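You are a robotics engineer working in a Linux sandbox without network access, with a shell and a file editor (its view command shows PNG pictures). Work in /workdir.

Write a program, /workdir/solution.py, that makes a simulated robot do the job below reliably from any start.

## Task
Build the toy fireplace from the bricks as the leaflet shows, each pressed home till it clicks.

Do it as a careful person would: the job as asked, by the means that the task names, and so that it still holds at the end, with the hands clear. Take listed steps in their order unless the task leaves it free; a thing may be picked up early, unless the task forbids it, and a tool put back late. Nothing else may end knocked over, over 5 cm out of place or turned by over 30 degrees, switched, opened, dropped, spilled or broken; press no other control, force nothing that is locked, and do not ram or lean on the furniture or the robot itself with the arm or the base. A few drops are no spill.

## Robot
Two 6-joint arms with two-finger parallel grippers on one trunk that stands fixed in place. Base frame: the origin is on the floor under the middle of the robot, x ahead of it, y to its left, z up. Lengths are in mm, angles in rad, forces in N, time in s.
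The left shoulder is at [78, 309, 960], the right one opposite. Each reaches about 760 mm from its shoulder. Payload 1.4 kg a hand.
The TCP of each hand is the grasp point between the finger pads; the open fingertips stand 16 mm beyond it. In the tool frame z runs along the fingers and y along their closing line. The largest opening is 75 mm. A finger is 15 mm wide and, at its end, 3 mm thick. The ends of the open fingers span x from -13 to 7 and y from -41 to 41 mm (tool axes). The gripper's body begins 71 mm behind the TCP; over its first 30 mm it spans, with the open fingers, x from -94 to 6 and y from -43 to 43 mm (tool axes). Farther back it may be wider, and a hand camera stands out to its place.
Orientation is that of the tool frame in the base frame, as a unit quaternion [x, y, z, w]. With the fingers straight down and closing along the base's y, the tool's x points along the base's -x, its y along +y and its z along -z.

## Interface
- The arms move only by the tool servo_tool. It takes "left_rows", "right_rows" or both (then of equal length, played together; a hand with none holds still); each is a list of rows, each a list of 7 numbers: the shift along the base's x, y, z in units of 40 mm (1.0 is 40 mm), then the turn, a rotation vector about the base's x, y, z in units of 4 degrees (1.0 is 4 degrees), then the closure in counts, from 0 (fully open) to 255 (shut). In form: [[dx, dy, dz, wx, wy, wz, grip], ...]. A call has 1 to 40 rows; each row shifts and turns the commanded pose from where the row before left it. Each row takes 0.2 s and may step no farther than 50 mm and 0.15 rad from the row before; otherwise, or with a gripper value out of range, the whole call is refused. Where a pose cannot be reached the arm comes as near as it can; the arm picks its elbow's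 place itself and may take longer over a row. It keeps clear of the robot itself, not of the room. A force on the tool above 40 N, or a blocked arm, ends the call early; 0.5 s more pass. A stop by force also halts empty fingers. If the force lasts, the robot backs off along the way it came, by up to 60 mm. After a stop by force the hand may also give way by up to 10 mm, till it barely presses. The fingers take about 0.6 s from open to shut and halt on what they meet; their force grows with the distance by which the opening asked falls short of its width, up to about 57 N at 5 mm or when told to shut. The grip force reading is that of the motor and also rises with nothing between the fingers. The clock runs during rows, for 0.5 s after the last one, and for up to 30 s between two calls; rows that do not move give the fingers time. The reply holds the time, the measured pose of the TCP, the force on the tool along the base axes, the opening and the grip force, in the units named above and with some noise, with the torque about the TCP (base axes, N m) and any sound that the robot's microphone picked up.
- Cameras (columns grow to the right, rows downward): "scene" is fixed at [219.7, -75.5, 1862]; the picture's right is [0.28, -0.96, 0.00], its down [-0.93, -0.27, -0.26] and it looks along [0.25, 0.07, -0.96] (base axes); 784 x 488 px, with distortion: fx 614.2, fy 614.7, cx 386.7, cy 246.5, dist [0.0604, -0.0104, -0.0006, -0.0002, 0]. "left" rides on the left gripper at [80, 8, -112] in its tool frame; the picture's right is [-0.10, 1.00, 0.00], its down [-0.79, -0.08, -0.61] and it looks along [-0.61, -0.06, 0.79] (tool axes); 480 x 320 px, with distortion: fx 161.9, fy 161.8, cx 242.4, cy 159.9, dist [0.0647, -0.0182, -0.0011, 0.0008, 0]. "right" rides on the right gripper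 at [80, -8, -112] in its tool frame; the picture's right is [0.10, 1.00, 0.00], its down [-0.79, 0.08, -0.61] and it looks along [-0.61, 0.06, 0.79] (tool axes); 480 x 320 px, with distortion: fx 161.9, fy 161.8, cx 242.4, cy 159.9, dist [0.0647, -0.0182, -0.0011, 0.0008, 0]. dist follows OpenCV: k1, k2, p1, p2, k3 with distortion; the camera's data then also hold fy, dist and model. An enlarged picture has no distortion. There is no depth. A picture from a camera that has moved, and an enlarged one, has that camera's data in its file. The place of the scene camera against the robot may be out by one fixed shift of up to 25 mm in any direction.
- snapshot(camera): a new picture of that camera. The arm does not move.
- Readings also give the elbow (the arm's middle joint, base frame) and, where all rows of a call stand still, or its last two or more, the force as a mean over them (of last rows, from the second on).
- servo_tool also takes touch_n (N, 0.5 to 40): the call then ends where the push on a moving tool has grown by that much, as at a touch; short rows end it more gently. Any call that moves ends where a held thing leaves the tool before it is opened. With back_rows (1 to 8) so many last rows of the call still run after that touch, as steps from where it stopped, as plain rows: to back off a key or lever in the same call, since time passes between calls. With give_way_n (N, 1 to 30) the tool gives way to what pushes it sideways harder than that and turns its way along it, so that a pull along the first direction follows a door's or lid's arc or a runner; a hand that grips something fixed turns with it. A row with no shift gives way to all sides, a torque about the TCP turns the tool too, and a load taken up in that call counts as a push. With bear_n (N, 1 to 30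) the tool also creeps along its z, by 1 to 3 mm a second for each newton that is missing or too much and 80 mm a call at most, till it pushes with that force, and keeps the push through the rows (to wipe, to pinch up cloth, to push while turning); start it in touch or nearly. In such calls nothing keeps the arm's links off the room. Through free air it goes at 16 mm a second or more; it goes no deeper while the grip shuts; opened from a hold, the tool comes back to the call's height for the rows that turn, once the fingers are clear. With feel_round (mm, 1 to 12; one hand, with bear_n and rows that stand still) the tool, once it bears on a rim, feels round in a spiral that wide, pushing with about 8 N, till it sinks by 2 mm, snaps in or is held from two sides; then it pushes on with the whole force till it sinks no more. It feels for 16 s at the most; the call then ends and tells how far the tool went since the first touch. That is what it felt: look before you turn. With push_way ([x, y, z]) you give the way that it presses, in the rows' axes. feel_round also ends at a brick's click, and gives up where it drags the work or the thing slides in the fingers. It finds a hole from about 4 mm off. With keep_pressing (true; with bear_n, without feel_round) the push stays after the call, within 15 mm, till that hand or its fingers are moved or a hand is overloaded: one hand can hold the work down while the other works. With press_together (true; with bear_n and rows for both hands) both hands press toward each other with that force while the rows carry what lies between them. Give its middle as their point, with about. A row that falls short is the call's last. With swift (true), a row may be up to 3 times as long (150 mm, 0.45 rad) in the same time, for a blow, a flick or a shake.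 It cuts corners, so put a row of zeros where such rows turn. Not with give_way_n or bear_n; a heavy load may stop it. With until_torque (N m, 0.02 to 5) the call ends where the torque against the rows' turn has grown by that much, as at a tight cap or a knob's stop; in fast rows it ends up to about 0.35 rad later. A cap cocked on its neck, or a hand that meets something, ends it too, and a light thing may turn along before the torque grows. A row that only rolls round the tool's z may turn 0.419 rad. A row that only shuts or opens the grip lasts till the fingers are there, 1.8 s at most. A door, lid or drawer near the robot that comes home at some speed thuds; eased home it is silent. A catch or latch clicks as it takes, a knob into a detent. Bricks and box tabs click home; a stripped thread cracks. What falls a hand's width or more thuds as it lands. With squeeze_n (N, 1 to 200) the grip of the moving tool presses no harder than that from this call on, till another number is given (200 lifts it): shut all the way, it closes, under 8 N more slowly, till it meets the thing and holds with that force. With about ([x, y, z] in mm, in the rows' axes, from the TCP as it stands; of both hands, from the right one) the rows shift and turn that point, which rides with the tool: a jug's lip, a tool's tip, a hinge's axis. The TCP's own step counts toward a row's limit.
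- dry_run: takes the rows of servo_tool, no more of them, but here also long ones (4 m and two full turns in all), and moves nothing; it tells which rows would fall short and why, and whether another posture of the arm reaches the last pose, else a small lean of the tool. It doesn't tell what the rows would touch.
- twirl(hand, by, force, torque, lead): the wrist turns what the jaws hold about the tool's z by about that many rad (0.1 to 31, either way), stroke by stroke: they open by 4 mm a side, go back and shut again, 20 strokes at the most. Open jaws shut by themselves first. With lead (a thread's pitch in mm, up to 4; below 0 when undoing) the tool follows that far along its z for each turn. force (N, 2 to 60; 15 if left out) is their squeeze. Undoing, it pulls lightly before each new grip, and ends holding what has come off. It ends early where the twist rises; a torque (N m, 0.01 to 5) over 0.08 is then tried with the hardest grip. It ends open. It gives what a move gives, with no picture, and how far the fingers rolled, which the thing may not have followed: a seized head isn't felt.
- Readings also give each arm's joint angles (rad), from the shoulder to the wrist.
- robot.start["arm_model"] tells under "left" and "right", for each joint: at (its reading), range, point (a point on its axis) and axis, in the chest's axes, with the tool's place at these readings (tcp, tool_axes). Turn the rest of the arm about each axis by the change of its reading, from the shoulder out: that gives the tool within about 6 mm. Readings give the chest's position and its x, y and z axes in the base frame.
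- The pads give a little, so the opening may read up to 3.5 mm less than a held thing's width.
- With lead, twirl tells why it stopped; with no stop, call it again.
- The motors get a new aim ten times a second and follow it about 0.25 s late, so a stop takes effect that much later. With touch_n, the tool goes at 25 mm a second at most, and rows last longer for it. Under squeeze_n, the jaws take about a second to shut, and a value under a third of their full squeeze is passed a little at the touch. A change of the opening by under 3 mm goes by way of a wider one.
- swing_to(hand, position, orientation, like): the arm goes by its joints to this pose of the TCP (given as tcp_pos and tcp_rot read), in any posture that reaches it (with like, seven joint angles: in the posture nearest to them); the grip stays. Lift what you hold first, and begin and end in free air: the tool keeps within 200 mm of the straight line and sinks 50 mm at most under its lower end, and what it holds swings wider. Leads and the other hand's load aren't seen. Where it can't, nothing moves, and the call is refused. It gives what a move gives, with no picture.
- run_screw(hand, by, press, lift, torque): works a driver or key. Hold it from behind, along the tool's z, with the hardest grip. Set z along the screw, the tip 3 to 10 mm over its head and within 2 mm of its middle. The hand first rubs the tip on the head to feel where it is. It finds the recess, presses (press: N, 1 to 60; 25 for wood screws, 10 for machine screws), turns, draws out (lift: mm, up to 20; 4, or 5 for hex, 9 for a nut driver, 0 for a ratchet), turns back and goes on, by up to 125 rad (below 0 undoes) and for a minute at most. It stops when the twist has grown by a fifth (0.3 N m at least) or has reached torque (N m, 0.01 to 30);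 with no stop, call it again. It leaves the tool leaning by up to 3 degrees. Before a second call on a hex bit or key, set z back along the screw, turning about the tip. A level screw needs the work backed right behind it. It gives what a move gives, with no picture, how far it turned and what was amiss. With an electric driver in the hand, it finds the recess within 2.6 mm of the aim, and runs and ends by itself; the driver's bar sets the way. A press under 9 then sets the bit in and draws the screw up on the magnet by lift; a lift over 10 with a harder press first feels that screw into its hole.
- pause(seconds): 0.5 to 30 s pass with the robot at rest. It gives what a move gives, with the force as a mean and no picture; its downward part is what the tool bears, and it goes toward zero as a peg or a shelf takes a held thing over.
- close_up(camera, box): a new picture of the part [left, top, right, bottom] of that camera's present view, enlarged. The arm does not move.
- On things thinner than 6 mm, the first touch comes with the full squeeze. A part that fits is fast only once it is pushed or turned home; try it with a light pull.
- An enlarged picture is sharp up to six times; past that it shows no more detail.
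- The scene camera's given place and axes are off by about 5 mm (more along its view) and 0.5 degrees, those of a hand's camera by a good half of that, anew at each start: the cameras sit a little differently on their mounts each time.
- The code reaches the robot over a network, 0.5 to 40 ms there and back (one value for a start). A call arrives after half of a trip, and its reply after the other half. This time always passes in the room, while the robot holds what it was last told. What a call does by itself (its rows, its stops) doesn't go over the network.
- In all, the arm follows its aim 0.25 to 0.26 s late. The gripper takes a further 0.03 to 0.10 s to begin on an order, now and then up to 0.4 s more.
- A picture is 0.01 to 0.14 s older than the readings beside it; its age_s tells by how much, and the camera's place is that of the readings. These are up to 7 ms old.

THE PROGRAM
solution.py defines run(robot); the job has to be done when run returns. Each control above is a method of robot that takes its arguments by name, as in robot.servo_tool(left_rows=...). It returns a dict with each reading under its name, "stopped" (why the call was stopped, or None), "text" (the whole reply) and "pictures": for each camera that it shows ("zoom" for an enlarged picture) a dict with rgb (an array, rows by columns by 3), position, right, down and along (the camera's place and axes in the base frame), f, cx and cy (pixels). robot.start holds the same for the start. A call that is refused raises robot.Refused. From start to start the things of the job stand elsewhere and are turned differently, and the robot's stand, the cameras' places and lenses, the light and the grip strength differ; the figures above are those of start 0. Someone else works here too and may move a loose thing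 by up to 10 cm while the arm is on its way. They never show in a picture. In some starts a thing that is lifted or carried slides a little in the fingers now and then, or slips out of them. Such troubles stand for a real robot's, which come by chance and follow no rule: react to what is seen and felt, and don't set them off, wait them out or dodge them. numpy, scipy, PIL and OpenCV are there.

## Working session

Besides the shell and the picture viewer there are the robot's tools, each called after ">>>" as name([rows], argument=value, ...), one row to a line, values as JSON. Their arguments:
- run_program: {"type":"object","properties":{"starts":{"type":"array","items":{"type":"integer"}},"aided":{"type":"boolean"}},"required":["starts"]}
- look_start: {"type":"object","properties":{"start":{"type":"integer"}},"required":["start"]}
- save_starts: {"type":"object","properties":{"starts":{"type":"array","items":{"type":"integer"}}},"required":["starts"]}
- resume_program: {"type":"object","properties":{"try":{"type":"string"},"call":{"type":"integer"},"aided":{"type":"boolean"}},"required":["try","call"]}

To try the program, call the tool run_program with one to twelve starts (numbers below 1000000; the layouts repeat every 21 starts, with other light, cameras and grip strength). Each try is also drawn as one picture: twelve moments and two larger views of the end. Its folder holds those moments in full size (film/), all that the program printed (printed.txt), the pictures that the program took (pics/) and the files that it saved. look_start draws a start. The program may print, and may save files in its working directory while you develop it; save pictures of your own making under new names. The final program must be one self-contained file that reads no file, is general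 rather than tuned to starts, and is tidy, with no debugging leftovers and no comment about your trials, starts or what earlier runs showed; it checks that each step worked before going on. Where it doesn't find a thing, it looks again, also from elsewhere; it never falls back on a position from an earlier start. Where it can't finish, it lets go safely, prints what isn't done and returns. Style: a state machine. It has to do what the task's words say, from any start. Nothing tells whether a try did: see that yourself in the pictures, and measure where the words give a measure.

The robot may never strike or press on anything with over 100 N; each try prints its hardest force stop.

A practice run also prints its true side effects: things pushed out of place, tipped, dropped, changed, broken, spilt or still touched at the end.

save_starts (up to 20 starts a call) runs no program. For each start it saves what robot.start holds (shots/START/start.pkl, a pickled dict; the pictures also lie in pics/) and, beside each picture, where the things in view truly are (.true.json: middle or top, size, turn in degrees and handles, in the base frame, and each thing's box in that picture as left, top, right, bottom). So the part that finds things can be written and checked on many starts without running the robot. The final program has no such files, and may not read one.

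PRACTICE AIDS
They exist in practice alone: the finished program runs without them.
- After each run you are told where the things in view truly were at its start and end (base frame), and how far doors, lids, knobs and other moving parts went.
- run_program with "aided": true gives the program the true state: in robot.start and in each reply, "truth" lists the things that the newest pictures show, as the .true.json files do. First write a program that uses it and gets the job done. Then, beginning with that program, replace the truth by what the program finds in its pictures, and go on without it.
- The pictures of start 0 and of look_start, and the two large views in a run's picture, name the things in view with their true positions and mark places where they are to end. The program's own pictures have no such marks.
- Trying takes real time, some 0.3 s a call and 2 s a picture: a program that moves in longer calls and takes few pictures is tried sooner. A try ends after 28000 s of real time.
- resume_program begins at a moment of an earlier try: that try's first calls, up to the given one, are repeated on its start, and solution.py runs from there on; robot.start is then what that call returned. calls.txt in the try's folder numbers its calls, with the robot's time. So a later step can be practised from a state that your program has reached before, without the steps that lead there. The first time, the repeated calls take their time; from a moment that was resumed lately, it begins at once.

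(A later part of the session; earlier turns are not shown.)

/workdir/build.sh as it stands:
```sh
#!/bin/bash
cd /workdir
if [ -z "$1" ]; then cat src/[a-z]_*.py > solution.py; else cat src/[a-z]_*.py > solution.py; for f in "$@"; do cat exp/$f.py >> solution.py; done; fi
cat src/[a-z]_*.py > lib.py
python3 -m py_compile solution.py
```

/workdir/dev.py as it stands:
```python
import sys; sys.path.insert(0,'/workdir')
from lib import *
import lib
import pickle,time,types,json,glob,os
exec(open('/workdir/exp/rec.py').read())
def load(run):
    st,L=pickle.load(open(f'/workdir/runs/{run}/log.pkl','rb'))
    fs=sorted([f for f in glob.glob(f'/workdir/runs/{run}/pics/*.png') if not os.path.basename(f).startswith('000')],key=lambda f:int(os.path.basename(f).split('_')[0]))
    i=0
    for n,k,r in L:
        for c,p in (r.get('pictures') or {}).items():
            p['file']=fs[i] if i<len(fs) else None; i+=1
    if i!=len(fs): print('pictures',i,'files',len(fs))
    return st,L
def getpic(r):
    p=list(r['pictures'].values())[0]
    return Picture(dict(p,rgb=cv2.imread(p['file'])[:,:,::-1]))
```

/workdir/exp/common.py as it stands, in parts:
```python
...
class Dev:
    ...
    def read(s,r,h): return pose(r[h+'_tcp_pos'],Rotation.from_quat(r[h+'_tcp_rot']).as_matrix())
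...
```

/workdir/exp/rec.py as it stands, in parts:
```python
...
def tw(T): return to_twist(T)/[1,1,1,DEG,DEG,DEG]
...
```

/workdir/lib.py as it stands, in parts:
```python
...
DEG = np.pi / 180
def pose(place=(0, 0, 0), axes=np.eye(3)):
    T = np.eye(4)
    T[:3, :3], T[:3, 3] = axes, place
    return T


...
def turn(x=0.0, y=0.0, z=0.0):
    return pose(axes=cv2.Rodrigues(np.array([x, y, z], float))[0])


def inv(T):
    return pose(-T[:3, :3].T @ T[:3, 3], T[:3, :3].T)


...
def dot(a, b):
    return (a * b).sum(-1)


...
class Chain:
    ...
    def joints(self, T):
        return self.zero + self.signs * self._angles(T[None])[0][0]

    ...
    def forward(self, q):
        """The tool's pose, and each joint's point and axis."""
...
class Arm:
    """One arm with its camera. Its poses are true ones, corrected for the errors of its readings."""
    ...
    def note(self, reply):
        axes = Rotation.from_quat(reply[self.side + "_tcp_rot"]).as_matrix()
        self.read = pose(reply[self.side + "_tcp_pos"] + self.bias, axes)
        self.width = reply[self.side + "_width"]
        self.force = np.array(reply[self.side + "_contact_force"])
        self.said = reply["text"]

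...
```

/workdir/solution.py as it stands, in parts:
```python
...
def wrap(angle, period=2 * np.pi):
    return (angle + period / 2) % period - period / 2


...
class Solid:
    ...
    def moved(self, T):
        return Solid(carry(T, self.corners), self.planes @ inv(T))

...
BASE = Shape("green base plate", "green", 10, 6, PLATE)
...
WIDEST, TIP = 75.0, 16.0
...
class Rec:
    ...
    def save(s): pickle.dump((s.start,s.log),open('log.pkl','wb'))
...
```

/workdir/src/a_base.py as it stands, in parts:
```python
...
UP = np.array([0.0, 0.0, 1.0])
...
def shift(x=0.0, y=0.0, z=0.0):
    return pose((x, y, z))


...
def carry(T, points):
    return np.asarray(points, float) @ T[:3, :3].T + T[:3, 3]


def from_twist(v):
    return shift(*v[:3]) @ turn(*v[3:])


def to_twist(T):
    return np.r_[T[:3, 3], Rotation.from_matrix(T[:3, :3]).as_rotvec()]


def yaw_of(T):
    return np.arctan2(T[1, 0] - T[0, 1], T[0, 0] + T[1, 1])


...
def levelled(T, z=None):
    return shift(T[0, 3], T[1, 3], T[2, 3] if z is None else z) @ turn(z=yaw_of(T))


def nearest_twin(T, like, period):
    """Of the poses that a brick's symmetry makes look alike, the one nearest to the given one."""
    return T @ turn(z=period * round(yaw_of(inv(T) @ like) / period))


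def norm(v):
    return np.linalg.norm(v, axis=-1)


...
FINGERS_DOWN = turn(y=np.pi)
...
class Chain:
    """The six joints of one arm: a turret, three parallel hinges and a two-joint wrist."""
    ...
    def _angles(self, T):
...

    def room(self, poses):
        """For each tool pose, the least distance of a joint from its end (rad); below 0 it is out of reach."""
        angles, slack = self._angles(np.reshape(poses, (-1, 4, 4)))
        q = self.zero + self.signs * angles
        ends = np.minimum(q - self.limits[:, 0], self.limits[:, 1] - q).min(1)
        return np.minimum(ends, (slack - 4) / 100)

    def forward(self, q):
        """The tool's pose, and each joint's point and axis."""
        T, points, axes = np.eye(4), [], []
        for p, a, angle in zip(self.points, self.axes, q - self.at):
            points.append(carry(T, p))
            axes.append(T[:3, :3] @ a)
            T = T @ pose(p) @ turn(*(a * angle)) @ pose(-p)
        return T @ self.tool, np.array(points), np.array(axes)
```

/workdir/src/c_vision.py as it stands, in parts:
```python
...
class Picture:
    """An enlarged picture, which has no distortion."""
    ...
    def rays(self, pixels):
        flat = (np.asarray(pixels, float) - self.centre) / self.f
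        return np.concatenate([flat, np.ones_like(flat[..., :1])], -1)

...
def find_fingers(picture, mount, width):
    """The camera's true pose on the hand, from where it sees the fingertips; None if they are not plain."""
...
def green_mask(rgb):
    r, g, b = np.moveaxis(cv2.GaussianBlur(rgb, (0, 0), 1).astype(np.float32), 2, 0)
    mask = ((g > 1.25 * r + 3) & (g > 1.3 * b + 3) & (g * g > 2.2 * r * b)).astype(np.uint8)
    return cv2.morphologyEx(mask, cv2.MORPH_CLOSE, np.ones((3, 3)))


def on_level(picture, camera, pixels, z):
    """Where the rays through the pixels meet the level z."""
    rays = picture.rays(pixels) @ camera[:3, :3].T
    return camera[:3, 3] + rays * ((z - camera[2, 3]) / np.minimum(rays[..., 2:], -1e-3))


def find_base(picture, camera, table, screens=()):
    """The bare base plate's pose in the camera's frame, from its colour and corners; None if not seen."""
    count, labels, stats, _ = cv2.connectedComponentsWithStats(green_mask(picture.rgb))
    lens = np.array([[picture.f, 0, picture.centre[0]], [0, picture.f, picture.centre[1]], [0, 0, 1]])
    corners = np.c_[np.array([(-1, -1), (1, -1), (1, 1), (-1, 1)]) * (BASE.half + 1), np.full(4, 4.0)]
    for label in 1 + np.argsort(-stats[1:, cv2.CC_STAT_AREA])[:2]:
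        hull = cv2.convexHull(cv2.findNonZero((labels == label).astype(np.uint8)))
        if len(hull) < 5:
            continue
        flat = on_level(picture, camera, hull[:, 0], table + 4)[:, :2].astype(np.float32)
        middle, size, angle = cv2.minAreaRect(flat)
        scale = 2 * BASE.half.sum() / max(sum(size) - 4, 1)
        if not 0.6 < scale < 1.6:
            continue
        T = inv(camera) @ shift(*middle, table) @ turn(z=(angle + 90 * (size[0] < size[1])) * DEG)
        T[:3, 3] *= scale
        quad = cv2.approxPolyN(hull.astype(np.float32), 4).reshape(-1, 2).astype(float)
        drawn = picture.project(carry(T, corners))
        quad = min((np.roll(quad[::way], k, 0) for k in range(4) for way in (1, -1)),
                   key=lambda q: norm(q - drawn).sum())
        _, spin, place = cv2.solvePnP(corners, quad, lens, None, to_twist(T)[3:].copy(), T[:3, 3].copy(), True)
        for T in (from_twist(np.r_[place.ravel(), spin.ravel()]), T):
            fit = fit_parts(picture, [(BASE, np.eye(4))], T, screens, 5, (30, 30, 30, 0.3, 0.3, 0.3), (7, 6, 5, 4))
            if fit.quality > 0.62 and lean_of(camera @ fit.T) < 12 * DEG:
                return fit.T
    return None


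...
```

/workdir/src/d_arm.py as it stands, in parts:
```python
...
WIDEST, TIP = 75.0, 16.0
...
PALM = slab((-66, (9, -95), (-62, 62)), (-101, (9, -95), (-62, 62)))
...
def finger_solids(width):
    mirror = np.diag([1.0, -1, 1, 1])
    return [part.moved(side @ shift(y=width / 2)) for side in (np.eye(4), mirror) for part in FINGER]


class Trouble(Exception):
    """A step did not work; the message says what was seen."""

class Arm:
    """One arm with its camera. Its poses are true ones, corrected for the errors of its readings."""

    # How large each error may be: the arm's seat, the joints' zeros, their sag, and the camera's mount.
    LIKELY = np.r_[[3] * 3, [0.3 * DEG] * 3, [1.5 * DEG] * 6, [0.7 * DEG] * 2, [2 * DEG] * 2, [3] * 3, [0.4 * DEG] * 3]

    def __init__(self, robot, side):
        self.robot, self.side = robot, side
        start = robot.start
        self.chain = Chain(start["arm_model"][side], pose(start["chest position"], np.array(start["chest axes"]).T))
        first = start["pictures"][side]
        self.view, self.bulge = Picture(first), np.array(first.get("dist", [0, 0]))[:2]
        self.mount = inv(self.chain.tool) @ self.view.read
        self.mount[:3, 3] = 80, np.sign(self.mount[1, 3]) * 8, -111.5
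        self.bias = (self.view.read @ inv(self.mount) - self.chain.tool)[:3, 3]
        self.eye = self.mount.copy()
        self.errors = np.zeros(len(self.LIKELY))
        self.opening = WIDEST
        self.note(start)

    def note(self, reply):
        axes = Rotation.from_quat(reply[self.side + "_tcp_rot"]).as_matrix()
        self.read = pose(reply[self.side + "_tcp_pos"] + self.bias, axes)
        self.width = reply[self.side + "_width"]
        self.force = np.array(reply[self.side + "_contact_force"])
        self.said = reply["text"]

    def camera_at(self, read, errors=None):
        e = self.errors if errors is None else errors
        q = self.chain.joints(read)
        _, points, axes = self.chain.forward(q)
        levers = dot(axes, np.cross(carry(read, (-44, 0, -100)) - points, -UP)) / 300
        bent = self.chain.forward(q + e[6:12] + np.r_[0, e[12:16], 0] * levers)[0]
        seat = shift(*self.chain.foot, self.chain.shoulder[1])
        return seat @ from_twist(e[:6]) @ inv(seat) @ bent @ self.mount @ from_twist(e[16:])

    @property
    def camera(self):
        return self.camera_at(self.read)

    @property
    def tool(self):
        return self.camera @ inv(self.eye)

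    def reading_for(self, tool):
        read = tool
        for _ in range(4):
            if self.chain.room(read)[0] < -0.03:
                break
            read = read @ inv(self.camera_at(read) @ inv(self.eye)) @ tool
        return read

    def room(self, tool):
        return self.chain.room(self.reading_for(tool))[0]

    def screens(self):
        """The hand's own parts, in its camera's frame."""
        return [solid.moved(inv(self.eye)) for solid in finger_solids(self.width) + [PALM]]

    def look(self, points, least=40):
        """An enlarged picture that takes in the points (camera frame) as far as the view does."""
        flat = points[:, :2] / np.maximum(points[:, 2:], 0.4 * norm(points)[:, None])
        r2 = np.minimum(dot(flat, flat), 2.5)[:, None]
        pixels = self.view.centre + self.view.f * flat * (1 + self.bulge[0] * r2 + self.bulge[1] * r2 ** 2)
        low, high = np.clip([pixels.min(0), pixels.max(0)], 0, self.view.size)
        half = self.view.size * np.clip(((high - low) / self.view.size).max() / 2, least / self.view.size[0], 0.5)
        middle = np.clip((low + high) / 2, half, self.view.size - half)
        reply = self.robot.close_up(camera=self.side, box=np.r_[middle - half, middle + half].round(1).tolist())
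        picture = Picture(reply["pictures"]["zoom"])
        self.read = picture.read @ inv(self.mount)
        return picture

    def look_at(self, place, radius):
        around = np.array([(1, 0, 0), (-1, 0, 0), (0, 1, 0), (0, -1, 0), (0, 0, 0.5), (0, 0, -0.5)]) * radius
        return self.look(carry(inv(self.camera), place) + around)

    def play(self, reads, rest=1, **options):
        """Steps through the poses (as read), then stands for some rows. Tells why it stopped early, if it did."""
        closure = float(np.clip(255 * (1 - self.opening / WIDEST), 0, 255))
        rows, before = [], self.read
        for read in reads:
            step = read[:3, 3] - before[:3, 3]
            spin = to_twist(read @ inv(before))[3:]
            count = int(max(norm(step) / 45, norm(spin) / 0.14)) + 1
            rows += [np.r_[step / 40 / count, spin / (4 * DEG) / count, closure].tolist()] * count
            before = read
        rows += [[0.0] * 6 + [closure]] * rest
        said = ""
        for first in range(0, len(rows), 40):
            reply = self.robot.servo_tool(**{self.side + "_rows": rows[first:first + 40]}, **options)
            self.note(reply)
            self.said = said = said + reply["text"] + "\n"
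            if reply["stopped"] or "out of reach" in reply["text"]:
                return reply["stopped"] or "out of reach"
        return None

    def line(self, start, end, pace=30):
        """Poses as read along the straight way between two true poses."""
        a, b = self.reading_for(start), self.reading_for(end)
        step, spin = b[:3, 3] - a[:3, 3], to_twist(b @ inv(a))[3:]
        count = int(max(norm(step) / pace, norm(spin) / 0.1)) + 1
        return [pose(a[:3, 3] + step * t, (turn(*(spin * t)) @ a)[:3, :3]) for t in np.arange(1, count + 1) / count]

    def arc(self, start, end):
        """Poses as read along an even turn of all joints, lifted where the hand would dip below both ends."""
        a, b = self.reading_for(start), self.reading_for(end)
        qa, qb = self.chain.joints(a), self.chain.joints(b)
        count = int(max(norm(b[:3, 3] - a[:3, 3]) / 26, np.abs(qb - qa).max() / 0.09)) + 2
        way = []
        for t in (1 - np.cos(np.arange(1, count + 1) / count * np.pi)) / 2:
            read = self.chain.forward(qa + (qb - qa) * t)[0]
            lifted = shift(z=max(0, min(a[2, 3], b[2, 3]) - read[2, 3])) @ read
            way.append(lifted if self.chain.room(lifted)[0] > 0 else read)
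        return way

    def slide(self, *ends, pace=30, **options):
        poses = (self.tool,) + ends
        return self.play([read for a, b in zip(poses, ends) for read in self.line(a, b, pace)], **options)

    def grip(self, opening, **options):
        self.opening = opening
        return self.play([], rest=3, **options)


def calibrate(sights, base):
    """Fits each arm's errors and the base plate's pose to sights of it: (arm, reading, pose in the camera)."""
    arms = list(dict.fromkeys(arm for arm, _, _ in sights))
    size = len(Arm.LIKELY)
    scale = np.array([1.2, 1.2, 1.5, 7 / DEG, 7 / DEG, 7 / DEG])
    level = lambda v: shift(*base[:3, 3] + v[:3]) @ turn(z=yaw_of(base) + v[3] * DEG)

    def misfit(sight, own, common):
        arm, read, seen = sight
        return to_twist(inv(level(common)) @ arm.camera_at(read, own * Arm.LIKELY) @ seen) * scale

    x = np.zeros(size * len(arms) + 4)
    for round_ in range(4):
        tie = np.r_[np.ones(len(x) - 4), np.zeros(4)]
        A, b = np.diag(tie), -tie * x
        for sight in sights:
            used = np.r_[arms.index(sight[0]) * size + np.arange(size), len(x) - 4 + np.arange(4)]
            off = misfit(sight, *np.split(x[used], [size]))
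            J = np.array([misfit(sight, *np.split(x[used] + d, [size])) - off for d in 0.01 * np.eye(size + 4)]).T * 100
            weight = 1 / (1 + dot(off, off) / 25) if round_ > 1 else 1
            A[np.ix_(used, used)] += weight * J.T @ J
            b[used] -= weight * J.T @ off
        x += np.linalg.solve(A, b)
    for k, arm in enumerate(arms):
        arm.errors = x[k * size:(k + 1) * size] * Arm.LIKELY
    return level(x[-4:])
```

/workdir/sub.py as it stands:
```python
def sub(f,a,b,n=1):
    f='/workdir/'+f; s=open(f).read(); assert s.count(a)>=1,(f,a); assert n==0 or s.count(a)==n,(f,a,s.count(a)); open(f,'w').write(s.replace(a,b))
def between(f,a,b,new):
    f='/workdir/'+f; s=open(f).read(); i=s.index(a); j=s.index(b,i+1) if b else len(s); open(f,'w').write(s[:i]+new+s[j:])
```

```bash
cd /workdir
cat > tmp/fr.py <<'EOF'
import sys; sys.path.insert(0,'/workdir')
from dev import *
for run in ('010_start25','008_start4'):
  st,L=load(run)
  R=types.SimpleNamespace(start=st)
  for side in ('right','left'):
    a=Arm(R,side); C=a.read.copy(); D=[]
    for i,(n,k,r) in enumerate(L):
        if n=='servo_tool' and side+'_rows' in k:
            for row in k[side+'_rows']:
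                C=pose(C[:3,3]+np.array(row[:3])*40,(turn(*(np.array(row[3:6])*4*DEG))@C)[:3,:3])
            a.note(r)
            if r['stopped'] or 'bear_n' in k: break
            q=a.chain.joints(a.read); qc=a.chain.joints(C)
            T,p,ax=a.chain.forward(q)
            tau=dot(ax,np.cross(T[:3,3]-p,a.force)/1000+np.array(r[side+'_moment']))
            D.append(np.r_[qc-q,tau,a.force[2]])
    D=np.array(D)
    if len(D)<20: continue
    print(run,side,len(D),(D[:,12]>8).sum())
    for j in range(6):
        A=np.c_[D[:,6+j],np.ones(len(D))]; s=np.linalg.lstsq(A,D[:,j],rcond=None)[0]
        print('  j',j+1,'K %.1f off %.4f res %.4f range tau %.2f %.2f'%(-1/s[0],s[1],np.std(A@s-D[:,j]),D[:,6+j].min(),D[:,6+j].max()))
c=a.chain; print(c.wrist,c.shoulder,c.upper,c.fore,c.drop,c.limits,c.foot)
EOF
python3 tmp/fr.py
```

```text
010_start25 right 89 18
  j 1 K -31808.0 off 0.0011 res 0.0022 range tau -1.15 0.71
  j 2 K 302.3 off 0.0036 res 0.0075 range tau -12.10 1.09
  j 3 K -2029.8 off -0.0059 res 0.0139 range tau -6.42 2.31
  j 4 K 171.2 off -0.0027 res 0.0164 range tau -2.67 2.07
  j 5 K 20.5 off 0.0010 res 0.0069 range tau -0.42 0.57
  j 6 K 136.7 off 0.0010 res 0.0043 range tau -0.40 0.23
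010_start25 left 60 10
  j 1 K 311.2 off 0.0024 res 0.0028 range tau -1.00 0.66
  j 2 K 377.0 off -0.0011 res 0.0035 range tau -11.74 0.89
  j 3 K 1279.1 off 0.0043 res 0.0070 range tau -5.29 1.83
  j 4 K 74.9 off -0.0112 res 0.0171 range tau -1.97 1.55
  j 5 K 19.3 off -0.0015 res 0.0060 range tau -0.31 0.55
  j 6 K 40.0 off 0.0033 res 0.0062 range tau -0.30 0.12
008_start4 right 82 14
  j 1 K 566.8 off 0.0000 res 0.0020 range tau -0.82 1.40
  j 2 K 393.5 off 0.0000 res 0.0043 range tau -15.18 1.07
  j 3 K 481.1 off 0.0007 res 0.0080 range tau -7.10 2.76
  j 4 K 140.6 off -0.0077 res 0.0180 range tau -2.61 2.55
  j 5 K 69.2 off 0.0006 res 0.0035 range tau -0.31 0.22
  j 6 K 628.0 off 0.0003 res 0.0032 range tau -0.43 0.39
008_start4 left 33 6
  j 1 K 1544.4 off -0.0013 res 0.0023 range tau -0.91 0.40
  j 2 K 429.6 off -0.0004 res 0.0041 range tau -13.84 1.12
  j 3 K 276.5 off 0.0023 res 0.0052 range tau -5.99 1.56
  j 4 K 56.8 off -0.0119 res 0.0183 range tau -1.67 1.65
  j 5 K 101.0 off 0.0021 res 0.0051 range tau -0.42 0.21
  j 6 K -14897.2 off 0.0004 res 0.0030 range tau -0.13 0.14
[ -43.97   -0.03 -166.35] [ 19.96 959.9 ] 264.04825316596964 252.26616895652106 73.9869628812694 [[-2.58  3.02]
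 [-1.54  2.06]
 [ 0.03  3.05]
 [-1.54  1.54]
 [ 0.03  3.11]
 [-2.06  2.06]] [ 60.1 300. ]
```

```bash
cd /workdir && cat > tmp/fr.py <<'EOF'
import sys; sys.path.insert(0,'/workdir')
from dev import *
st,L=load('010_start25')
R=types.SimpleNamespace(start=st)
side='right'
a=Arm(R,side); C=a.read.copy()
for i,(n,k,r) in enumerate(L):
    if n=='servo_tool' and side+'_rows' in k:
        for row in k[side+'_rows']:
            C=pose(C[:3,3]+np.array(row[:3])*40,(turn(*(np.array(row[3:6])*4*DEG))@C)[:3,:3])
        a.note(r)
        q=np.array(r[side+'_joint angles'])[[0,1,3,4,5,6]]; qc=a.chain.joints(C)
        T,p,ax=a.chain.forward(q)
        tau=dot(ax,np.cross(T[:3,3]-p,a.force)/1000+np.array(r[side+'_moment']))
        if 80<i<128 or i in (34,36,38): print(i,'lag',((qc-q)*1000).round().astype(int),'tau',tau.round(1),'ik-q',((a.chain.joints(a.read)-q)*1000).round().astype(int),'cart',(C-a.read)[:3,3].round(1),tw(C@inv(a.read))[3:].round(1),r['chest position'])
EOF
python3 tmp/fr.py | sed -e 's/  */ /g' -e 's/\[ /[/g'
```

```text
34 lag [1 0 2 -6 -1 6] tau [-0.3 -0.5 -1.1 -1. -0. 0.2] ik-q [0 10 -21 13 -1 1] cart [-0.4 0.3 -0.7] [0.3 -0.1 -0.2] [-0.1, -0.0, 960.1]
36 lag [2 -3 6 -5 0 -2] tau [0.1 -0.3 0.1 0.3 -0.1 -0. ] ik-q [0 5 -15 7 0 -1] cart [-1.6 -1. -1.3] [-0. -0. 0.2] [-0.1, -0.0, 960.1]
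38 lag [-1 -5 8 -5 -1 -4] tau [0.2 0.7 1.3 1.1 -0. -0.2] ik-q [0 6 -16 11 -1 -1] cart [-0. -1.5 -0.6] [0.2 -0.1 0.1] [-0.1, -0.0, 960.1]
81 lag [-1 1 2 1 -2 1] tau [-0.3 0.7 0.9 1. 0.1 0.1] ik-q [1 31 -65 35 1 2] cart [-0.9 -1.6 -1.9] [-0. 0.3 -0.1] [-0.1, -0.0, 960.1]
82 lag [0 -3 -6 5 2 4] tau [0.3 0.2 -0.7 -0.8 -0.1 -0.1] ik-q [2 -1 -4 6 0 3] cart [1.3 -0.8 1. ] [-0. -0.3 -0.2] [-0.1, -0.0, 960.1]
84 lag [-1 2 -1 2 4 4] tau [0.2 -0.1 0.5 0.5 -0.1 0. ] ik-q [2 0 -5 5 1 1] cart [-0.5 -1.4 -1.2] [-0.2 0. -0.4] [-0.1, -0.0, 960.1]
86 lag [3 7 -14 15 6 7] tau [0.2 -0.5 -1.5 -1.1 -0.1 0. ] ik-q [3 -3 -1 2 0 2] cart [0.4 -0.6 -0.6] [-0.4 0.5 -0.3] [-0.1, -0.0, 960.1]
88 lag [5 6 -10 11 7 5] tau [-0.2 0.3 1. 0.7 0.1 -0. ] ik-q [3 1 -4 5 1 2] cart [-0.2 -0.2 -0.7] [-0.4 0.2 -0. ] [-0.1, -0.0, 960.1]
90 lag [1 4 -12 13 5 5] tau [0.1 -0.3 -0.2 -0. -0.1 0. ] ik-q [2 0 -5 7 1 4] cart [0.5 -0.9 -0.1] [-0.3 0.2 -0.1] [-0.1, -0.0, 960.1]
91 lag [4 -1 -13 12 5 3] tau [0.2 0.5 0.2 -0.1 -0.1 0. ] ik-q [3 0 -5 4 1 2] cart [1. -0.2 2.2] [-0.2 -0.1 0. ] [-0.1, -0.0, 960.1]
93 lag [4 19 -29 17 -1 0] tau [0.1 -0.3 -0.1 0.1 -0.1 -0. ] ik-q [3 3 -9 5 0 1] cart [0.8 1.6 -1.9] [-0.2 0.3 0.1] [-0.1, -0.0, 960.1]
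95 lag [0 17 -31 19 -7 -2] tau [-0.4 -0.9 -0.4 0.1 0.1 -0. ] ik-q [1 3 -9 6 -1 0] cart [1.4 1.3 -1.1] [0. 0.4 0. ] [-0.1, -0.0, 960.1]
97 lag [2 14 -14 -3 0 3] tau [-0.2 -1.2 0.8 1.4 0.1 -0.2] ik-q [1 1 -8 6 1 1] cart [1.5 1.6 -4. ] [0.1 -0.1 -0.1] [-0.2, -0.0, 960.1]
99 lag [3 15 -14 0 4 2] tau [0.3 -3. -2.2 -0.4 -0.2 0.1] ik-q [0 4 -10 7 -1 0] cart [0.8 0.9 -4. ] [-0.2 -0.2 0. ] [-0.2, -0.0, 960.1]
101 lag [4 17 -18 7 12 -1] tau [0.3 -3.7 -2.9 -0.8 -0.2 0.1] ik-q [2 2 -8 6 1 2] cart [1.4 -0.5 -4.2] [-0.7 -0.2 0.2] [-0.2, -0.0, 960.1]
103 lag [2 16 -17 8 18 -5] tau [0.4 -2.9 -2.1 -0.4 -0.3 0.2] ik-q [1 3 -9 7 -1 1] cart [2. -2.2 -4.2] [-1. -0.5 0.4] [-0.2, -0.0, 960.1]
105 lag [1 16 -20 13 28 -7] tau [0.3 -3.2 -2.9 -1. -0.3 0.2] ik-q [2 3 -11 8 1 2] cart [3.1 -4. -4.3] [-1.5 -0.7 0.5] [-0.2, -0.0, 960.1]
107 lag [2 13 -20 17 23 -5] tau [0.3 -1.9 -1.9 -0.8 -0.2 0.1] ik-q [3 1 -7 6 3 3] cart [2.4 -3.3 -2.7] [-1.3 -0.4 0.4] [-0.1, -0.0, 960.1]
109 lag [3 16 -19 10 23 -4] tau [0. -2.1 -0.3 0.8 -0.2 -0. ] ik-q [2 2 -7 4 1 2] cart [2.2 -2.7 -3.9] [-1.3 -0.5 0.4] [-0.2, -0.0, 960.1]
111 lag [4 16 -20 11 23 -3] tau [0.4 -1.6 -0.1 0.7 -0.2 -0.1] ik-q [2 0 -5 4 1 2] cart [2.2 -2.1 -3.9] [-1.3 -0.5 0.4] [-0.2, -0.0, 960.1]
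112 lag [4 21 -16 2 23 -3] tau [0.2 -3.2 -1. 0.7 -0.4 0. ] ik-q [2 1 -6 5 0 0] cart [2.4 -2. -6.9] [-1.3 -0.6 0.2] [-0.2, -0.0, 960.1]
114 lag [4 24 -16 -3 25 -3] tau [0.2 -5.8 -3.5 -0.2 -0.2 0.1] ik-q [1 1 -7 6 0 1] cart [2.4 -1.8 -8.6] [-1.3 -0.7 0.4] [-0.2, -0.0, 960.1]
116 lag [4 28 -10 -17 25 -3] tau [0.3 -7.9 -3.4 1. -0.4 -0. ] ik-q [2 2 -9 7 -1 0] cart [3. -2.1 -11.6] [-1.1 -0.9 0.2] [-0.3, -0.0, 960.1]
118 lag [2 35 -8 -26 25 -3] tau [0.2 -9.7 -4.6 0.8 -0.4 -0. ] ik-q [1 1 -7 6 -1 1] cart [3.4 -2.1 -15.1] [-1.1 -0.9 0.2] [-0.3, -0.0, 960.1]
120 lag [4 39 -8 -40 26 -3] tau [-0.2 -11.7 -6.4 0.2 -0.3 0.1] ik-q [2 0 -5 4 1 0] cart [4.9 -0.1 -17.3] [-0.8 -1.3 0.2] [-0.4, -0.0, 960.1]
122 lag [2 39 -7 -48 26 -3] tau [0.1 -11.4 -5.1 1.2 -0.3 -0. ] ik-q [0 1 -8 8 0 0] cart [6.4 0.6 -17.7] [-0.4 -1.7 0.2] [-0.4, -0.0, 960.1]
124 lag [4 6 -17 15 23 -1] tau [0.2 -0.7 -1.3 -0.9 -0.3 0.2] ik-q [1 3 -8 8 -1 1] cart [2.2 -1.9 -0.3] [-1.1 -0.8 0.2] [-0.1, -0.0, 960.1]
125 lag [0 2 -7 4 4 -3] tau [-0.1 0.4 1. 0.7 0. -0.1] ik-q [1 1 -8 6 0 3] cart [0.6 -1.3 -1. ] [-0.2 -0.1 0.3] [-0.1, -0.0, 960.1]
126 lag [0 2 -7 4 0 -3] tau [0.1 -0. 0.2 0.2 -0. -0. ] ik-q [0 3 -11 8 0 2] cart [-0.3 -0.5 -0.8] [0. -0. 0.3] [-0.1, -0.0, 960.1]
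127 lag [3 2 -17 11 0 -2] tau [0. 0.3 -0.1 -0.3 0. -0.1] ik-q [2 3 -10 7 0 2] cart [0.8 0.9 1.7] [0.1 -0.1 0.3] [-0.1, -0.0, 960.1]
```

```bash
cd /workdir
cat > tmp/fr.py <<'EOF'
import sys; sys.path.insert(0,'/workdir')
from dev import *
np.set_printoptions(precision=5)
for run in ('010_start25','010_start8'):
  st,L=load(run)
  R=types.SimpleNamespace(start=st)
  for side in ('right','left'):
    a=Arm(R,side); A=[];b=[];rot=[]
    for i,(n,k,r) in enumerate(L):
        if n=='close_up' and k['camera']==side:
            if not A and side=='right': print(list(r.keys()), r['pictures']['zoom']['right'])
            rr=r if side+'_tcp_pos' in r else L[i-1][2]
            if side+'_tcp_pos' not in rr: continue
            p=r['pictures']['zoom']; Rm=Rotation.from_quat(rr[side+'_tcp_rot']).as_matrix()
            A.append(np.c_[Rm,np.eye(3)]); b.append(p['position']-rr[side+'_tcp_pos'])
            rot.append(Rotation.from_matrix(a.mount[:3,:3].T@Rm.T@np.c_[p['right'],p['down'],p['along']]).as_rotvec()/DEG)
    A=np.vstack(A);b=np.concatenate(b); s=np.linalg.lstsq(A,b,rcond=None)[0]
    print(side,s.round(2),(A@s-b).reshape(-1,3).std(0).round(2),a.bias.round(2),np.mean(rot,0).round(2),np.std(rot,0).round(2))
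EOF
python3 tmp/fr.py
```

```text
['stopped', 'text', '2.09 times; it has an f, cx and cy of its own', 'truth', 'pictures'] [0.5776 0.7578 0.3035]
right [  80.05   -7.84 -111.8     0.17    0.99    0.84] [0.19 0.2  0.18] [0.34 1.12 1.09] [ 0.01 -0.03 -0.02] [0.05 0.06 0.05]
left [  80.      7.85 -111.64    0.39    0.12   -0.79] [0.16 0.16 0.16] [ 0.45  0.01 -0.84] [ 0.05 -0.01 -0.02] [0.06 0.05 0.05]
['stopped', 'text', '2.11 times; it has an f, cx and cy of its own', 'truth', 'pictures'] [0.5923 0.7444 0.3083]
right [  80.04   -7.87 -111.7    -0.12    1.15    1.03] [0.2  0.21 0.13] [-0.25  1.1   1.22] [ 0.02 -0.02 -0.03] [0.05 0.06 0.05]
left [  80.      7.96 -111.34    0.25    0.15   -0.56] [0.17 0.14 0.19] [ 0.38 -0.27 -0.74] [ 0.03 -0.01  0.01] [0.08 0.05 0.05]
```

```bash
cd /workdir && python3 - <<'EOF'
from sub import *
sub('src/a_base.py','''def yaw_of(T):''','''def between(a, b, t):
    spin = to_twist(b @ inv(a))[3:]
    return pose(a[:3, 3] + (b - a)[:3, 3] * t, (turn(*(spin * t)) @ a)[:3, :3])


def yaw_of(T):''')
between('src/a_base.py','    def room(self, poses):','    def forward','''    def room(self, poses, offsets=0):
        """For each tool pose, the least distance of a joint from its end (rad); below 0 it is out of reach."""
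        angles, slack = self._angles(np.reshape(poses, (-1, 4, 4)))
        q = self.zero + self.signs * angles - offsets
        ends = np.minimum(q - self.limits[:, 0], self.limits[:, 1] - q).min(1)
        return np.minimum(ends, (slack - 2) / 100).reshape(np.shape(poses)[:-2])

''')
between('src/d_arm.py','class Arm:','def calibrate','''class Arm:
    """One arm with its camera. Its poses are true ones, corrected for the errors of its readings."""

    # How large each error may be: the arm's seat, the joints' zeros, their sag, and the camera's mount.
    LIKELY = np.r_[[3] * 3, [0.3 * DEG] * 3, [1.5 * DEG] * 6, [0.7 * DEG] * 2, [2 * DEG] * 2, [3] * 3, [0.4 * DEG] * 3]
    STIFFNESS = np.array([300, 300, 300, 11, 11, 11]) * 1000.0

    def __init__(self, robot, side):
        self.robot, self.side = robot, side
        start = robot.start
        self.chain = Chain(start["arm_model"][side], pose(start["chest position"], np.array(start["chest axes"]).T))
        first = start["pictures"][side]
        self.view, self.bulge = Picture(first), np.array(first.get("dist", [0, 0]))[:2]
        self.mount = inv(self.chain.tool) @ self.view.read
        self.mount[:3, 3] = 80, np.sign(self.mount[1, 3]) * 7.9, -111.6
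        self.bias = (self.view.read @ inv(self.mount) - self.chain.tool)[:3, 3]
        self.eye = self.mount.copy()
        self.errors = np.zeros(len(self.LIKELY))
        self.outward = np.sign(self.chain.foot[1])
        self.opening = WIDEST
        self.note(start)
        self.aim = self.read

    def note(self, reply):
        axes = Rotation.from_quat(reply[self.side + "_tcp_rot"]).as_matrix()
        self.read = pose(reply[self.side + "_tcp_pos"] + self.bias, axes)
        self.width = reply[self.side + "_width"]
        self.force = np.array(reply[self.side + "_contact_force"])

    def camera_at(self, read, errors=None):
        e = self.errors if errors is None else errors
        q = self.chain.joints(read)
        _, points, axes = self.chain.forward(q)
        levers = dot(axes, np.cross(carry(read, (-44, 0, -100)) - points, -UP)) / 300
        bent = self.chain.forward(q + e[6:12] + np.r_[0, e[12:16], 0] * levers)[0]
        seat = shift(*self.chain.foot, self.chain.shoulder[1])
        return seat @ from_twist(e[:6]) @ inv(seat) @ bent @ self.mount @ from_twist(e[16:])

    @property
    def camera(self):
        return self.camera_at(self.read)

    @property
    def tool(self):
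        return self.camera @ inv(self.eye)

    def reading_for(self, tool):
        read = tool
        for _ in range(4):
            if self.chain.room(read) < -0.1:
                break
            read = read @ inv(self.camera_at(read) @ inv(self.eye)) @ tool
        return read

    def room(self, tools):
        return self.chain.room(tools @ (self.eye @ inv(self.mount @ from_twist(self.errors[16:]))), self.errors[6:12])

    def screens(self):
        """The hand's own parts, in its camera's frame."""
        return [solid.moved(inv(self.eye)) for solid in finger_solids(self.width) + [PALM]]

    def enlarge(self, box):
        reply = self.robot.close_up(camera=self.side, box=np.round(box, 1).tolist())
        picture = Picture(reply["pictures"]["zoom"])
        self.read = picture.read @ inv(self.mount)
        return picture

    def look(self, points, least=40):
        """An enlarged picture that takes in the points (camera frame) as far as the view does."""
        flat = points[:, :2] / np.maximum(points[:, 2:], 0.4 * norm(points)[:, None])
        r2 = np.minimum(dot(flat, flat), 2.5)[:, None]
        pixels = self.view.centre + self.view.f * flat * (1 + self.bulge[0] * r2 + self.bulge[1] * r2 ** 2)
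        low, high = np.clip([pixels.min(0), pixels.max(0)], 0, self.view.size)
        half = self.view.size * np.clip(((high - low) / self.view.size).max() / 2, least / self.view.size[0], 0.5)
        middle = np.clip((low + high) / 2, half, self.view.size - half)
        return self.enlarge(np.r_[middle - half, middle + half])

    def look_at(self, place, radius):
        around = np.array([(1, 0, 0), (-1, 0, 0), (0, 1, 0), (0, -1, 0), (0, 0, 0.5), (0, 0, -0.5)]) * radius
        return self.look(carry(inv(self.camera), place) + around)

    def play(self, reads, rest=1, free=True):
        """Steps through the poses (as read), then stands for some rows. Tells whether a click was heard.

        In free air, the way the arm comes to rest off its command is learnt and allowed for in the next move.
        """
        closure = float(np.clip(255 * (1 - self.opening / WIDEST), 0, 255))
        rows, clicked = [], False
        for read in reads:
            step, spin = (read - self.aim)[:3, 3], to_twist(read @ inv(self.aim))[3:]
            count = int(max(norm(step) / 45, norm(spin) / 0.14)) + 1
            rows += [np.r_[step / 40 / count, spin / (4 * DEG) / count, closure].tolist()] * count
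            self.aim = read
        rows += [[0.0] * 6 + [closure]] * rest
        for first in range(0, len(rows), 40):
            reply = self.robot.servo_tool(**{self.side + "_rows": rows[first:first + 40]})
            self.note(reply)
            clicked |= "click" in reply["text"]
            if reply["stopped"] or "out of reach" in reply["text"]:
                self.aim = self.read
                raise Trouble(reply["stopped"] or f"the {self.side} arm fell short")
        if free:
            self.aim = between(self.aim, self.read, 0.5 if norm((self.aim - self.read)[:3, 3]) < 5 else 1)
        return clicked

    def line(self, start, end, pace=30):
        """Poses as read along the straight way between two true poses, slowing toward its end."""
        a, b = self.reading_for(start), self.reading_for(end)
        count = int(max(norm((b - a)[:3, 3]) / pace, norm(to_twist(b @ inv(a))[3:]) / 0.08)) + 2
        return [between(a, b, t) for t in np.sin(np.arange(1, count + 1) / count * np.pi / 2)]

    def slide(self, *ends, pace=20, **options):
        poses = (self.tool,) + ends
        return self.play([read for a, b in zip(poses, ends) for read in self.line(a, b, pace)], **options)

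    def leaning(self, read, force, point):
        """The command with which the soft joints, standing at this pose, put the force on the point."""
        q = self.chain.joints(read)
        _, points, axes = self.chain.forward(q)
        torques = dot(axes, np.cross(carry(read, point) - points, force))
        for share in (1, 0.8, 0.6, 0.4, 0.2, 0):
            command = self.chain.forward(q + torques / self.STIFFNESS * np.r_[1, 1, 1, share, share, share])[0]
            if self.chain.room(command) > 0.01:
                break
        return command

    def grip(self, opening, **options):
        self.opening = opening
        return self.play([], rest=3, **options)


''')
between('src/c_vision.py','def find_base','    lens =','''def find_base(picture, camera, screens=()):
    """The bare base plate's pose in the camera's frame, from its colour and corners; None if not seen."""
    count, labels, stats, _ = cv2.connectedComponentsWithStats(green_mask(picture.rgb))
    level = camera[2, 3] - 300
''')
between('src/c_vision.py','        flat = on_level(picture, camera, hull','        quad = cv2','''        flat = on_level(picture, camera, hull[:, 0], level)[:, :2].astype(np.float32)
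        middle, size, angle = cv2.minAreaRect(flat)
        if not 1.25 * min(size) < max(size) < 2.2 * min(size):
            continue
        T = inv(camera) @ shift(*middle, level) @ turn(z=(angle + 90 * (size[0] < size[1])) * DEG)
        T[:3, 3] *= (2 * BASE.half.sum() + 4) / sum(size)
        T = T @ shift(z=-4)
''')
EOF
cat > exp/surv.py <<'EOF'
def lookouts(arm):
    z = arm.chain.shoulder[1]
    for out, side, rise, tilt in ((470, -170, 85, 16), (470, 170, 85, 16), (260, 170, 100, 4), (260, -170, 100, 4)):
        yield shift(*arm.chain.foot + (out, side * arm.outward), z + rise) @ turn(y=-tilt * DEG) @ FINGERS_DOWN
def arc(a,end):
    qa,qb=a.chain.joints(a.read),a.chain.joints(a.reading_for(end))
    count=int(max(norm(end[:3,3]-a.read[:3,3])/26,np.abs(qb-qa).max()/.09))+2
    way=[]
    for t in (1-np.cos(np.arange(1,count+1)/count*np.pi))/2:
        r=a.chain.forward(qa+(qb-qa)*t)[0]; l=shift(z=max(0,min(a.read[2,3],end[2,3])-r[2,3]))@r
        way.append(l if a.chain.room(l)>0 else r)
    a.play(way)
def park(a): arc(a,shift(230,a.outward*450,960)@turn(z=a.outward*.6)@FINGERS_DOWN)
def run(robot):
    R=Rec(robot); out=dict(pics=[]); A=[Arm(R,h) for h in ('right','left')]; B=None
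    try:
        for a in A: a.opening=46; park(a)
        for a in A:
            for T in lookouts(a):
                arc(a,T)
                p=a.enlarge((0,0,480,320))
                n,lab,stats,cen=cv2.connectedComponentsWithStats(green_mask(p.rgb))
                for k in 1+np.argsort(-stats[1:,4])[:2]:
                    x,y,w,h,area=stats[k]
                    if area<300: continue
                    z=a.look(p.rays([(x-8,y-8),(x+w+8,y+h+8),(x-8,y+h+8),(x+w+8,y-8)]))
                    F=find_base(z,a.camera,a.screens())
                    if F is not None: B=levelled(a.camera@F); break
                if B is not None: break
            if B is not None: break
            park(a)
        print('plate',len(R.log),tw(B))
        if a is A[1]: A=A[::-1]
        S=[]
        for a in A:
            eyes=[]; rng=np.random.default_rng(0); pl=B[:3,3]; az=np.arctan2(*(pl[:2]-a.chain.foot)[::-1])
            for roll in (-1.5,-.9,-.3,.3,.9,1.5):
                for _ in range(3000):
                    T=shift(*(pl+[rng.uniform(-260,30),rng.uniform(-260,260),rng.uniform(100,200)]))@turn(z=az)@turn(x=rng.uniform(-.2,.2),y=rng.uniform(-.6,.1))@turn(z=roll)@FINGERS_DOWN
                    c=carry(inv(T@a.mount),pl)
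                    if abs(c[0]/c[2])<.6 and -.55<c[1]/c[2]<-.35 and T[0,3]>280 and c[2]>220 and a.chain.room(T)>.1: break
                else: continue
                arc(a,T)
                p=a.look_at(pl,135); T=find_base(p,a.camera,a.screens())
                if T is not None: S.append((a,a.read,nearest_twin(T,inv(a.camera)@B,np.pi)))
                if len(eyes)<3:
                    e=find_fingers(a.look(carry(inv(a.mount),[(6,0,8)])),a.mount,a.width)
                    if e is not None: eyes.append(e)
            if eyes: a.eye=a.mount@from_twist(np.median([to_twist(inv(a.mount)@e) for e in eyes],0))
            B=calibrate(S,B); print(a.side,len(S),len(eyes),tw(B))
            for i,T in enumerate(lookouts(a)):
                arc(a,T)
                boxes=[(0,0,255,170),(225,0,480,170)]+[(x,y,x+138,y+92) for x in (51,171,291) for y in (0,74)]
                for j,b in enumerate(boxes):
                    p=a.enlarge(b); out['pics'].append(dict(side=a.side,pose=i,box=j,call=len(R.log)-1,camera=a.camera,eye=a.eye,width=a.width))
            park(a)
        out['B']=B; out['arms']={a.side:(a.errors,a.eye) for a in A}
    finally:
        pickle.dump(out,open('out.pkl','wb')); R.save()
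EOF
./build.sh rec surv; cat > tmp/t.py <<'EOF'
import sys; sys.path.insert(0,'/workdir')
from solution import *
import types
st=pickle.load(open('/workdir/shots/0/start.pkl','rb'))
a=Arm(types.SimpleNamespace(start=st),'right')
for T in lookouts(a): print(a.room(T),(T@a.mount)[:3,3])
print(a.room(shift(230,a.outward*450,960)@turn(z=a.outward*.6)@FINGERS_DOWN))
EOF
python3 tmp/t.py; python3 -c "
import json;d=json.load(open('/workdir/shots/0/pics/000_scene.true.json'));print(str(d)[:600])"; ls shots/0/pics
```

```text
-0.4884799218915634 [ 422.24 -137.7  1130.13]
-0.4885672220250171 [ 422.24 -477.7  1130.13]
-0.10251848363699922 [ 232.31 -477.7  1165.65]
-0.10249269146544338 [ 232.31 -137.7  1165.65]
0.29901471502334553
{'time_s': 0.0, 'things': [{'name': 'green base plate', 'centre': [513.0, -189.0, 745.0], 'size': [160.0, 96.0, 11.0], 'yaw': 11.0, 'tilt': 0, 'foot_top_z': [740.0, 751.0], 'box': [454, 227, 511, 316]}, {'name': 'black one-by-four brick', 'centre': [440.0, 114.0, 752.0], 'size': [64.0, 16.0, 23.0], 'yaw': 2.0, 'tilt': 0, 'foot_top_z': [740.0, 763.0], 'box': [307, 245, 326, 280]}, {'name': 'black one-by-four brick', 'centre': [504.0, -386.0, 752.0], 'size': [64.0, 16.0, 23.0], 'yaw': 1.0, 'tilt': 0, 'foot_top_z': [740.0, 763.0], 'box': [579, 286, 597, 324]}, {'name': 'orange two-by-two sloped b
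000_left.json
000_left.png
000_left.true.json
000_right.json
000_right.png
000_right.true.json
000_scene.json
000_scene.png
000_scene.true.json
```

```bash
cd /workdir && cat > tmp/t.py <<'EOF'
import sys; sys.path.insert(0,'/workdir')
from solution import *
import types
st=pickle.load(open('/workdir/shots/0/start.pkl','rb'))
a=Arm(types.SimpleNamespace(start=st),'right')
for tilt in (0,8,16,25,35):
  s=''
  for r in (200,250,300,350,400,450,500,550):
    zs=[z for z in range(760,1250,10) if a.room(shift(60+r,-300,z)@turn(y=-tilt*DEG)@FINGERS_DOWN)>.08]
    s+=' r%d:%s'%(r,(zs[0],zs[-1]) if zs else None)
  print(tilt,s)
for tilt in (0,10,20,30,40,45,50):
  print(tilt,[max([r for r in range(200,800,5) if a.room(shift(60+r,-300,748)@turn(z=roll*DEG)@turn(y=-tilt*DEG)@FINGERS_DOWN@shift(z=-TIP))>.06],default=0) for roll in (0,15,30,45,60,90,110)])
EOF
python3 tmp/t.py
```

```text
0  r200:(760, 1010) r250:(760, 1010) r300:(760, 1000) r350:(760, 980) r400:(760, 940) r450:(760, 890) r500:None r550:None
8  r200:(760, 1040) r250:(760, 1040) r300:(760, 1040) r350:(760, 1020) r400:(760, 1000) r450:(760, 950) r500:(760, 840) r550:None
16  r200:(760, 1060) r250:(760, 1070) r300:(760, 1070) r350:(760, 1060) r400:(760, 1040) r450:(760, 1010) r500:(760, 930) r550:None
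25  r200:(760, 1100) r250:(760, 1110) r300:(760, 1120) r350:(760, 1110) r400:(760, 1090) r450:(760, 1070) r500:(760, 1000) r550:(760, 910)
35  r200:(810, 1140) r250:(760, 1160) r300:(760, 1170) r350:(760, 1160) r400:(760, 1150) r450:(760, 1120) r500:(760, 1070) r550:(760, 1000)
0 [480, 480, 485, 490, 500, 520, 535]
10 [525, 525, 525, 525, 525, 525, 525]
20 [570, 570, 565, 555, 545, 520, 505]
30 [615, 610, 600, 585, 565, 515, 0]
40 [655, 650, 640, 615, 585, 510, 0]
45 [675, 670, 655, 630, 595, 500, 0]
50 [695, 690, 670, 640, 600, 495, 0]
```

```bash
cd /workdir && sed -i 's/((470, -170, 85, 16), (470, 170, 85, 16), (260, 170, 100, 4), (260, -170, 100, 4))/((420, -160, 90, 24), (420, 160, 90, 24), (230, 160, 75, 8), (230, -160, 75, 8))/' exp/surv.py && ./build.sh rec surv && cat > tmp/t.py <<'EOF'
import sys; sys.path.insert(0,'/workdir')
from solution import *
import types,json,glob
st=pickle.load(open('/workdir/shots/0/start.pkl','rb'))
a=Arm(types.SimpleNamespace(start=st),'right')
for T in lookouts(a): print(a.room(T),(T@a.mount)[:3,3])
for s in range(20):
    th={}
    for f in glob.glob(f'/workdir/shots/{s}/pics/*.true.json'):
        for t in json.load(open(f))['things']: th[tuple(t['centre'])]=t
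    o=[]
    for t in th.values():
        c=np.array(t['centre'][:2]); f=np.array([60,300*np.sign(c[1]+.01)]); d=norm(c-f); az=np.arctan2(*(c-f)[::-1])/DEG
        if d>610 or 'base' in t['name']: o.append('%s %d/%d'%(t['name'].split()[0]+t['name'].split()[1][-4:],d,wrap(t['yaw']-az,180)))
    print(s,len(th),', '.join(o))
EOF
python3 tmp/t.py
```

```text
0.14352392101640032 [ 361.42 -147.7  1119.31]
0.14345846560037612 [ 361.42 -467.7  1119.31]
0.09809639179332019 [ 195.15 -467.7  1134.28]
0.09810895883324533 [ 195.15 -147.7  1134.28]
0 16 greenbase 466/-2, beigehree 678/-34
1 16 greenbase 465/7
2 16 greenbase 488/75, red-two 679/-61, white-two 646/-11
3 16 greenbase 483/74, blackfour 662/31
4 16 greenbase 450/36
5 16 greenbase 500/-14, red-two 620/9
6 16 greenbase 438/72
7 16 greenbase 532/-69
8 16 greenbase 436/49
9 16 greenbase 501/58, red-two 617/-19, white-two 615/-66, brownfour 657/55
10 16 greenbase 517/80, blackfour 611/-22, beigehree 645/-85
11 16 greenbase 481/-51
12 16 greenbase 496/77, beigehree 648/2, white-six 621/28, white-two 718/3
13 16 greenbase 516/-89, beigehree 681/67, red-two 615/7, red-two 619/34, grey-two 633/-88
14 16 greenbase 496/53
15 16 greenbase 569/-14, brownfour 610/57
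16 16 greenbase 636/58, red-two 671/-35
17 16 greenbase 504/70, red-two 618/0
18 16 greenbase 434/27
19 16 greenbase 468/70, blackfour 628/53, beigehree 693/-47, red-two 623/13
```

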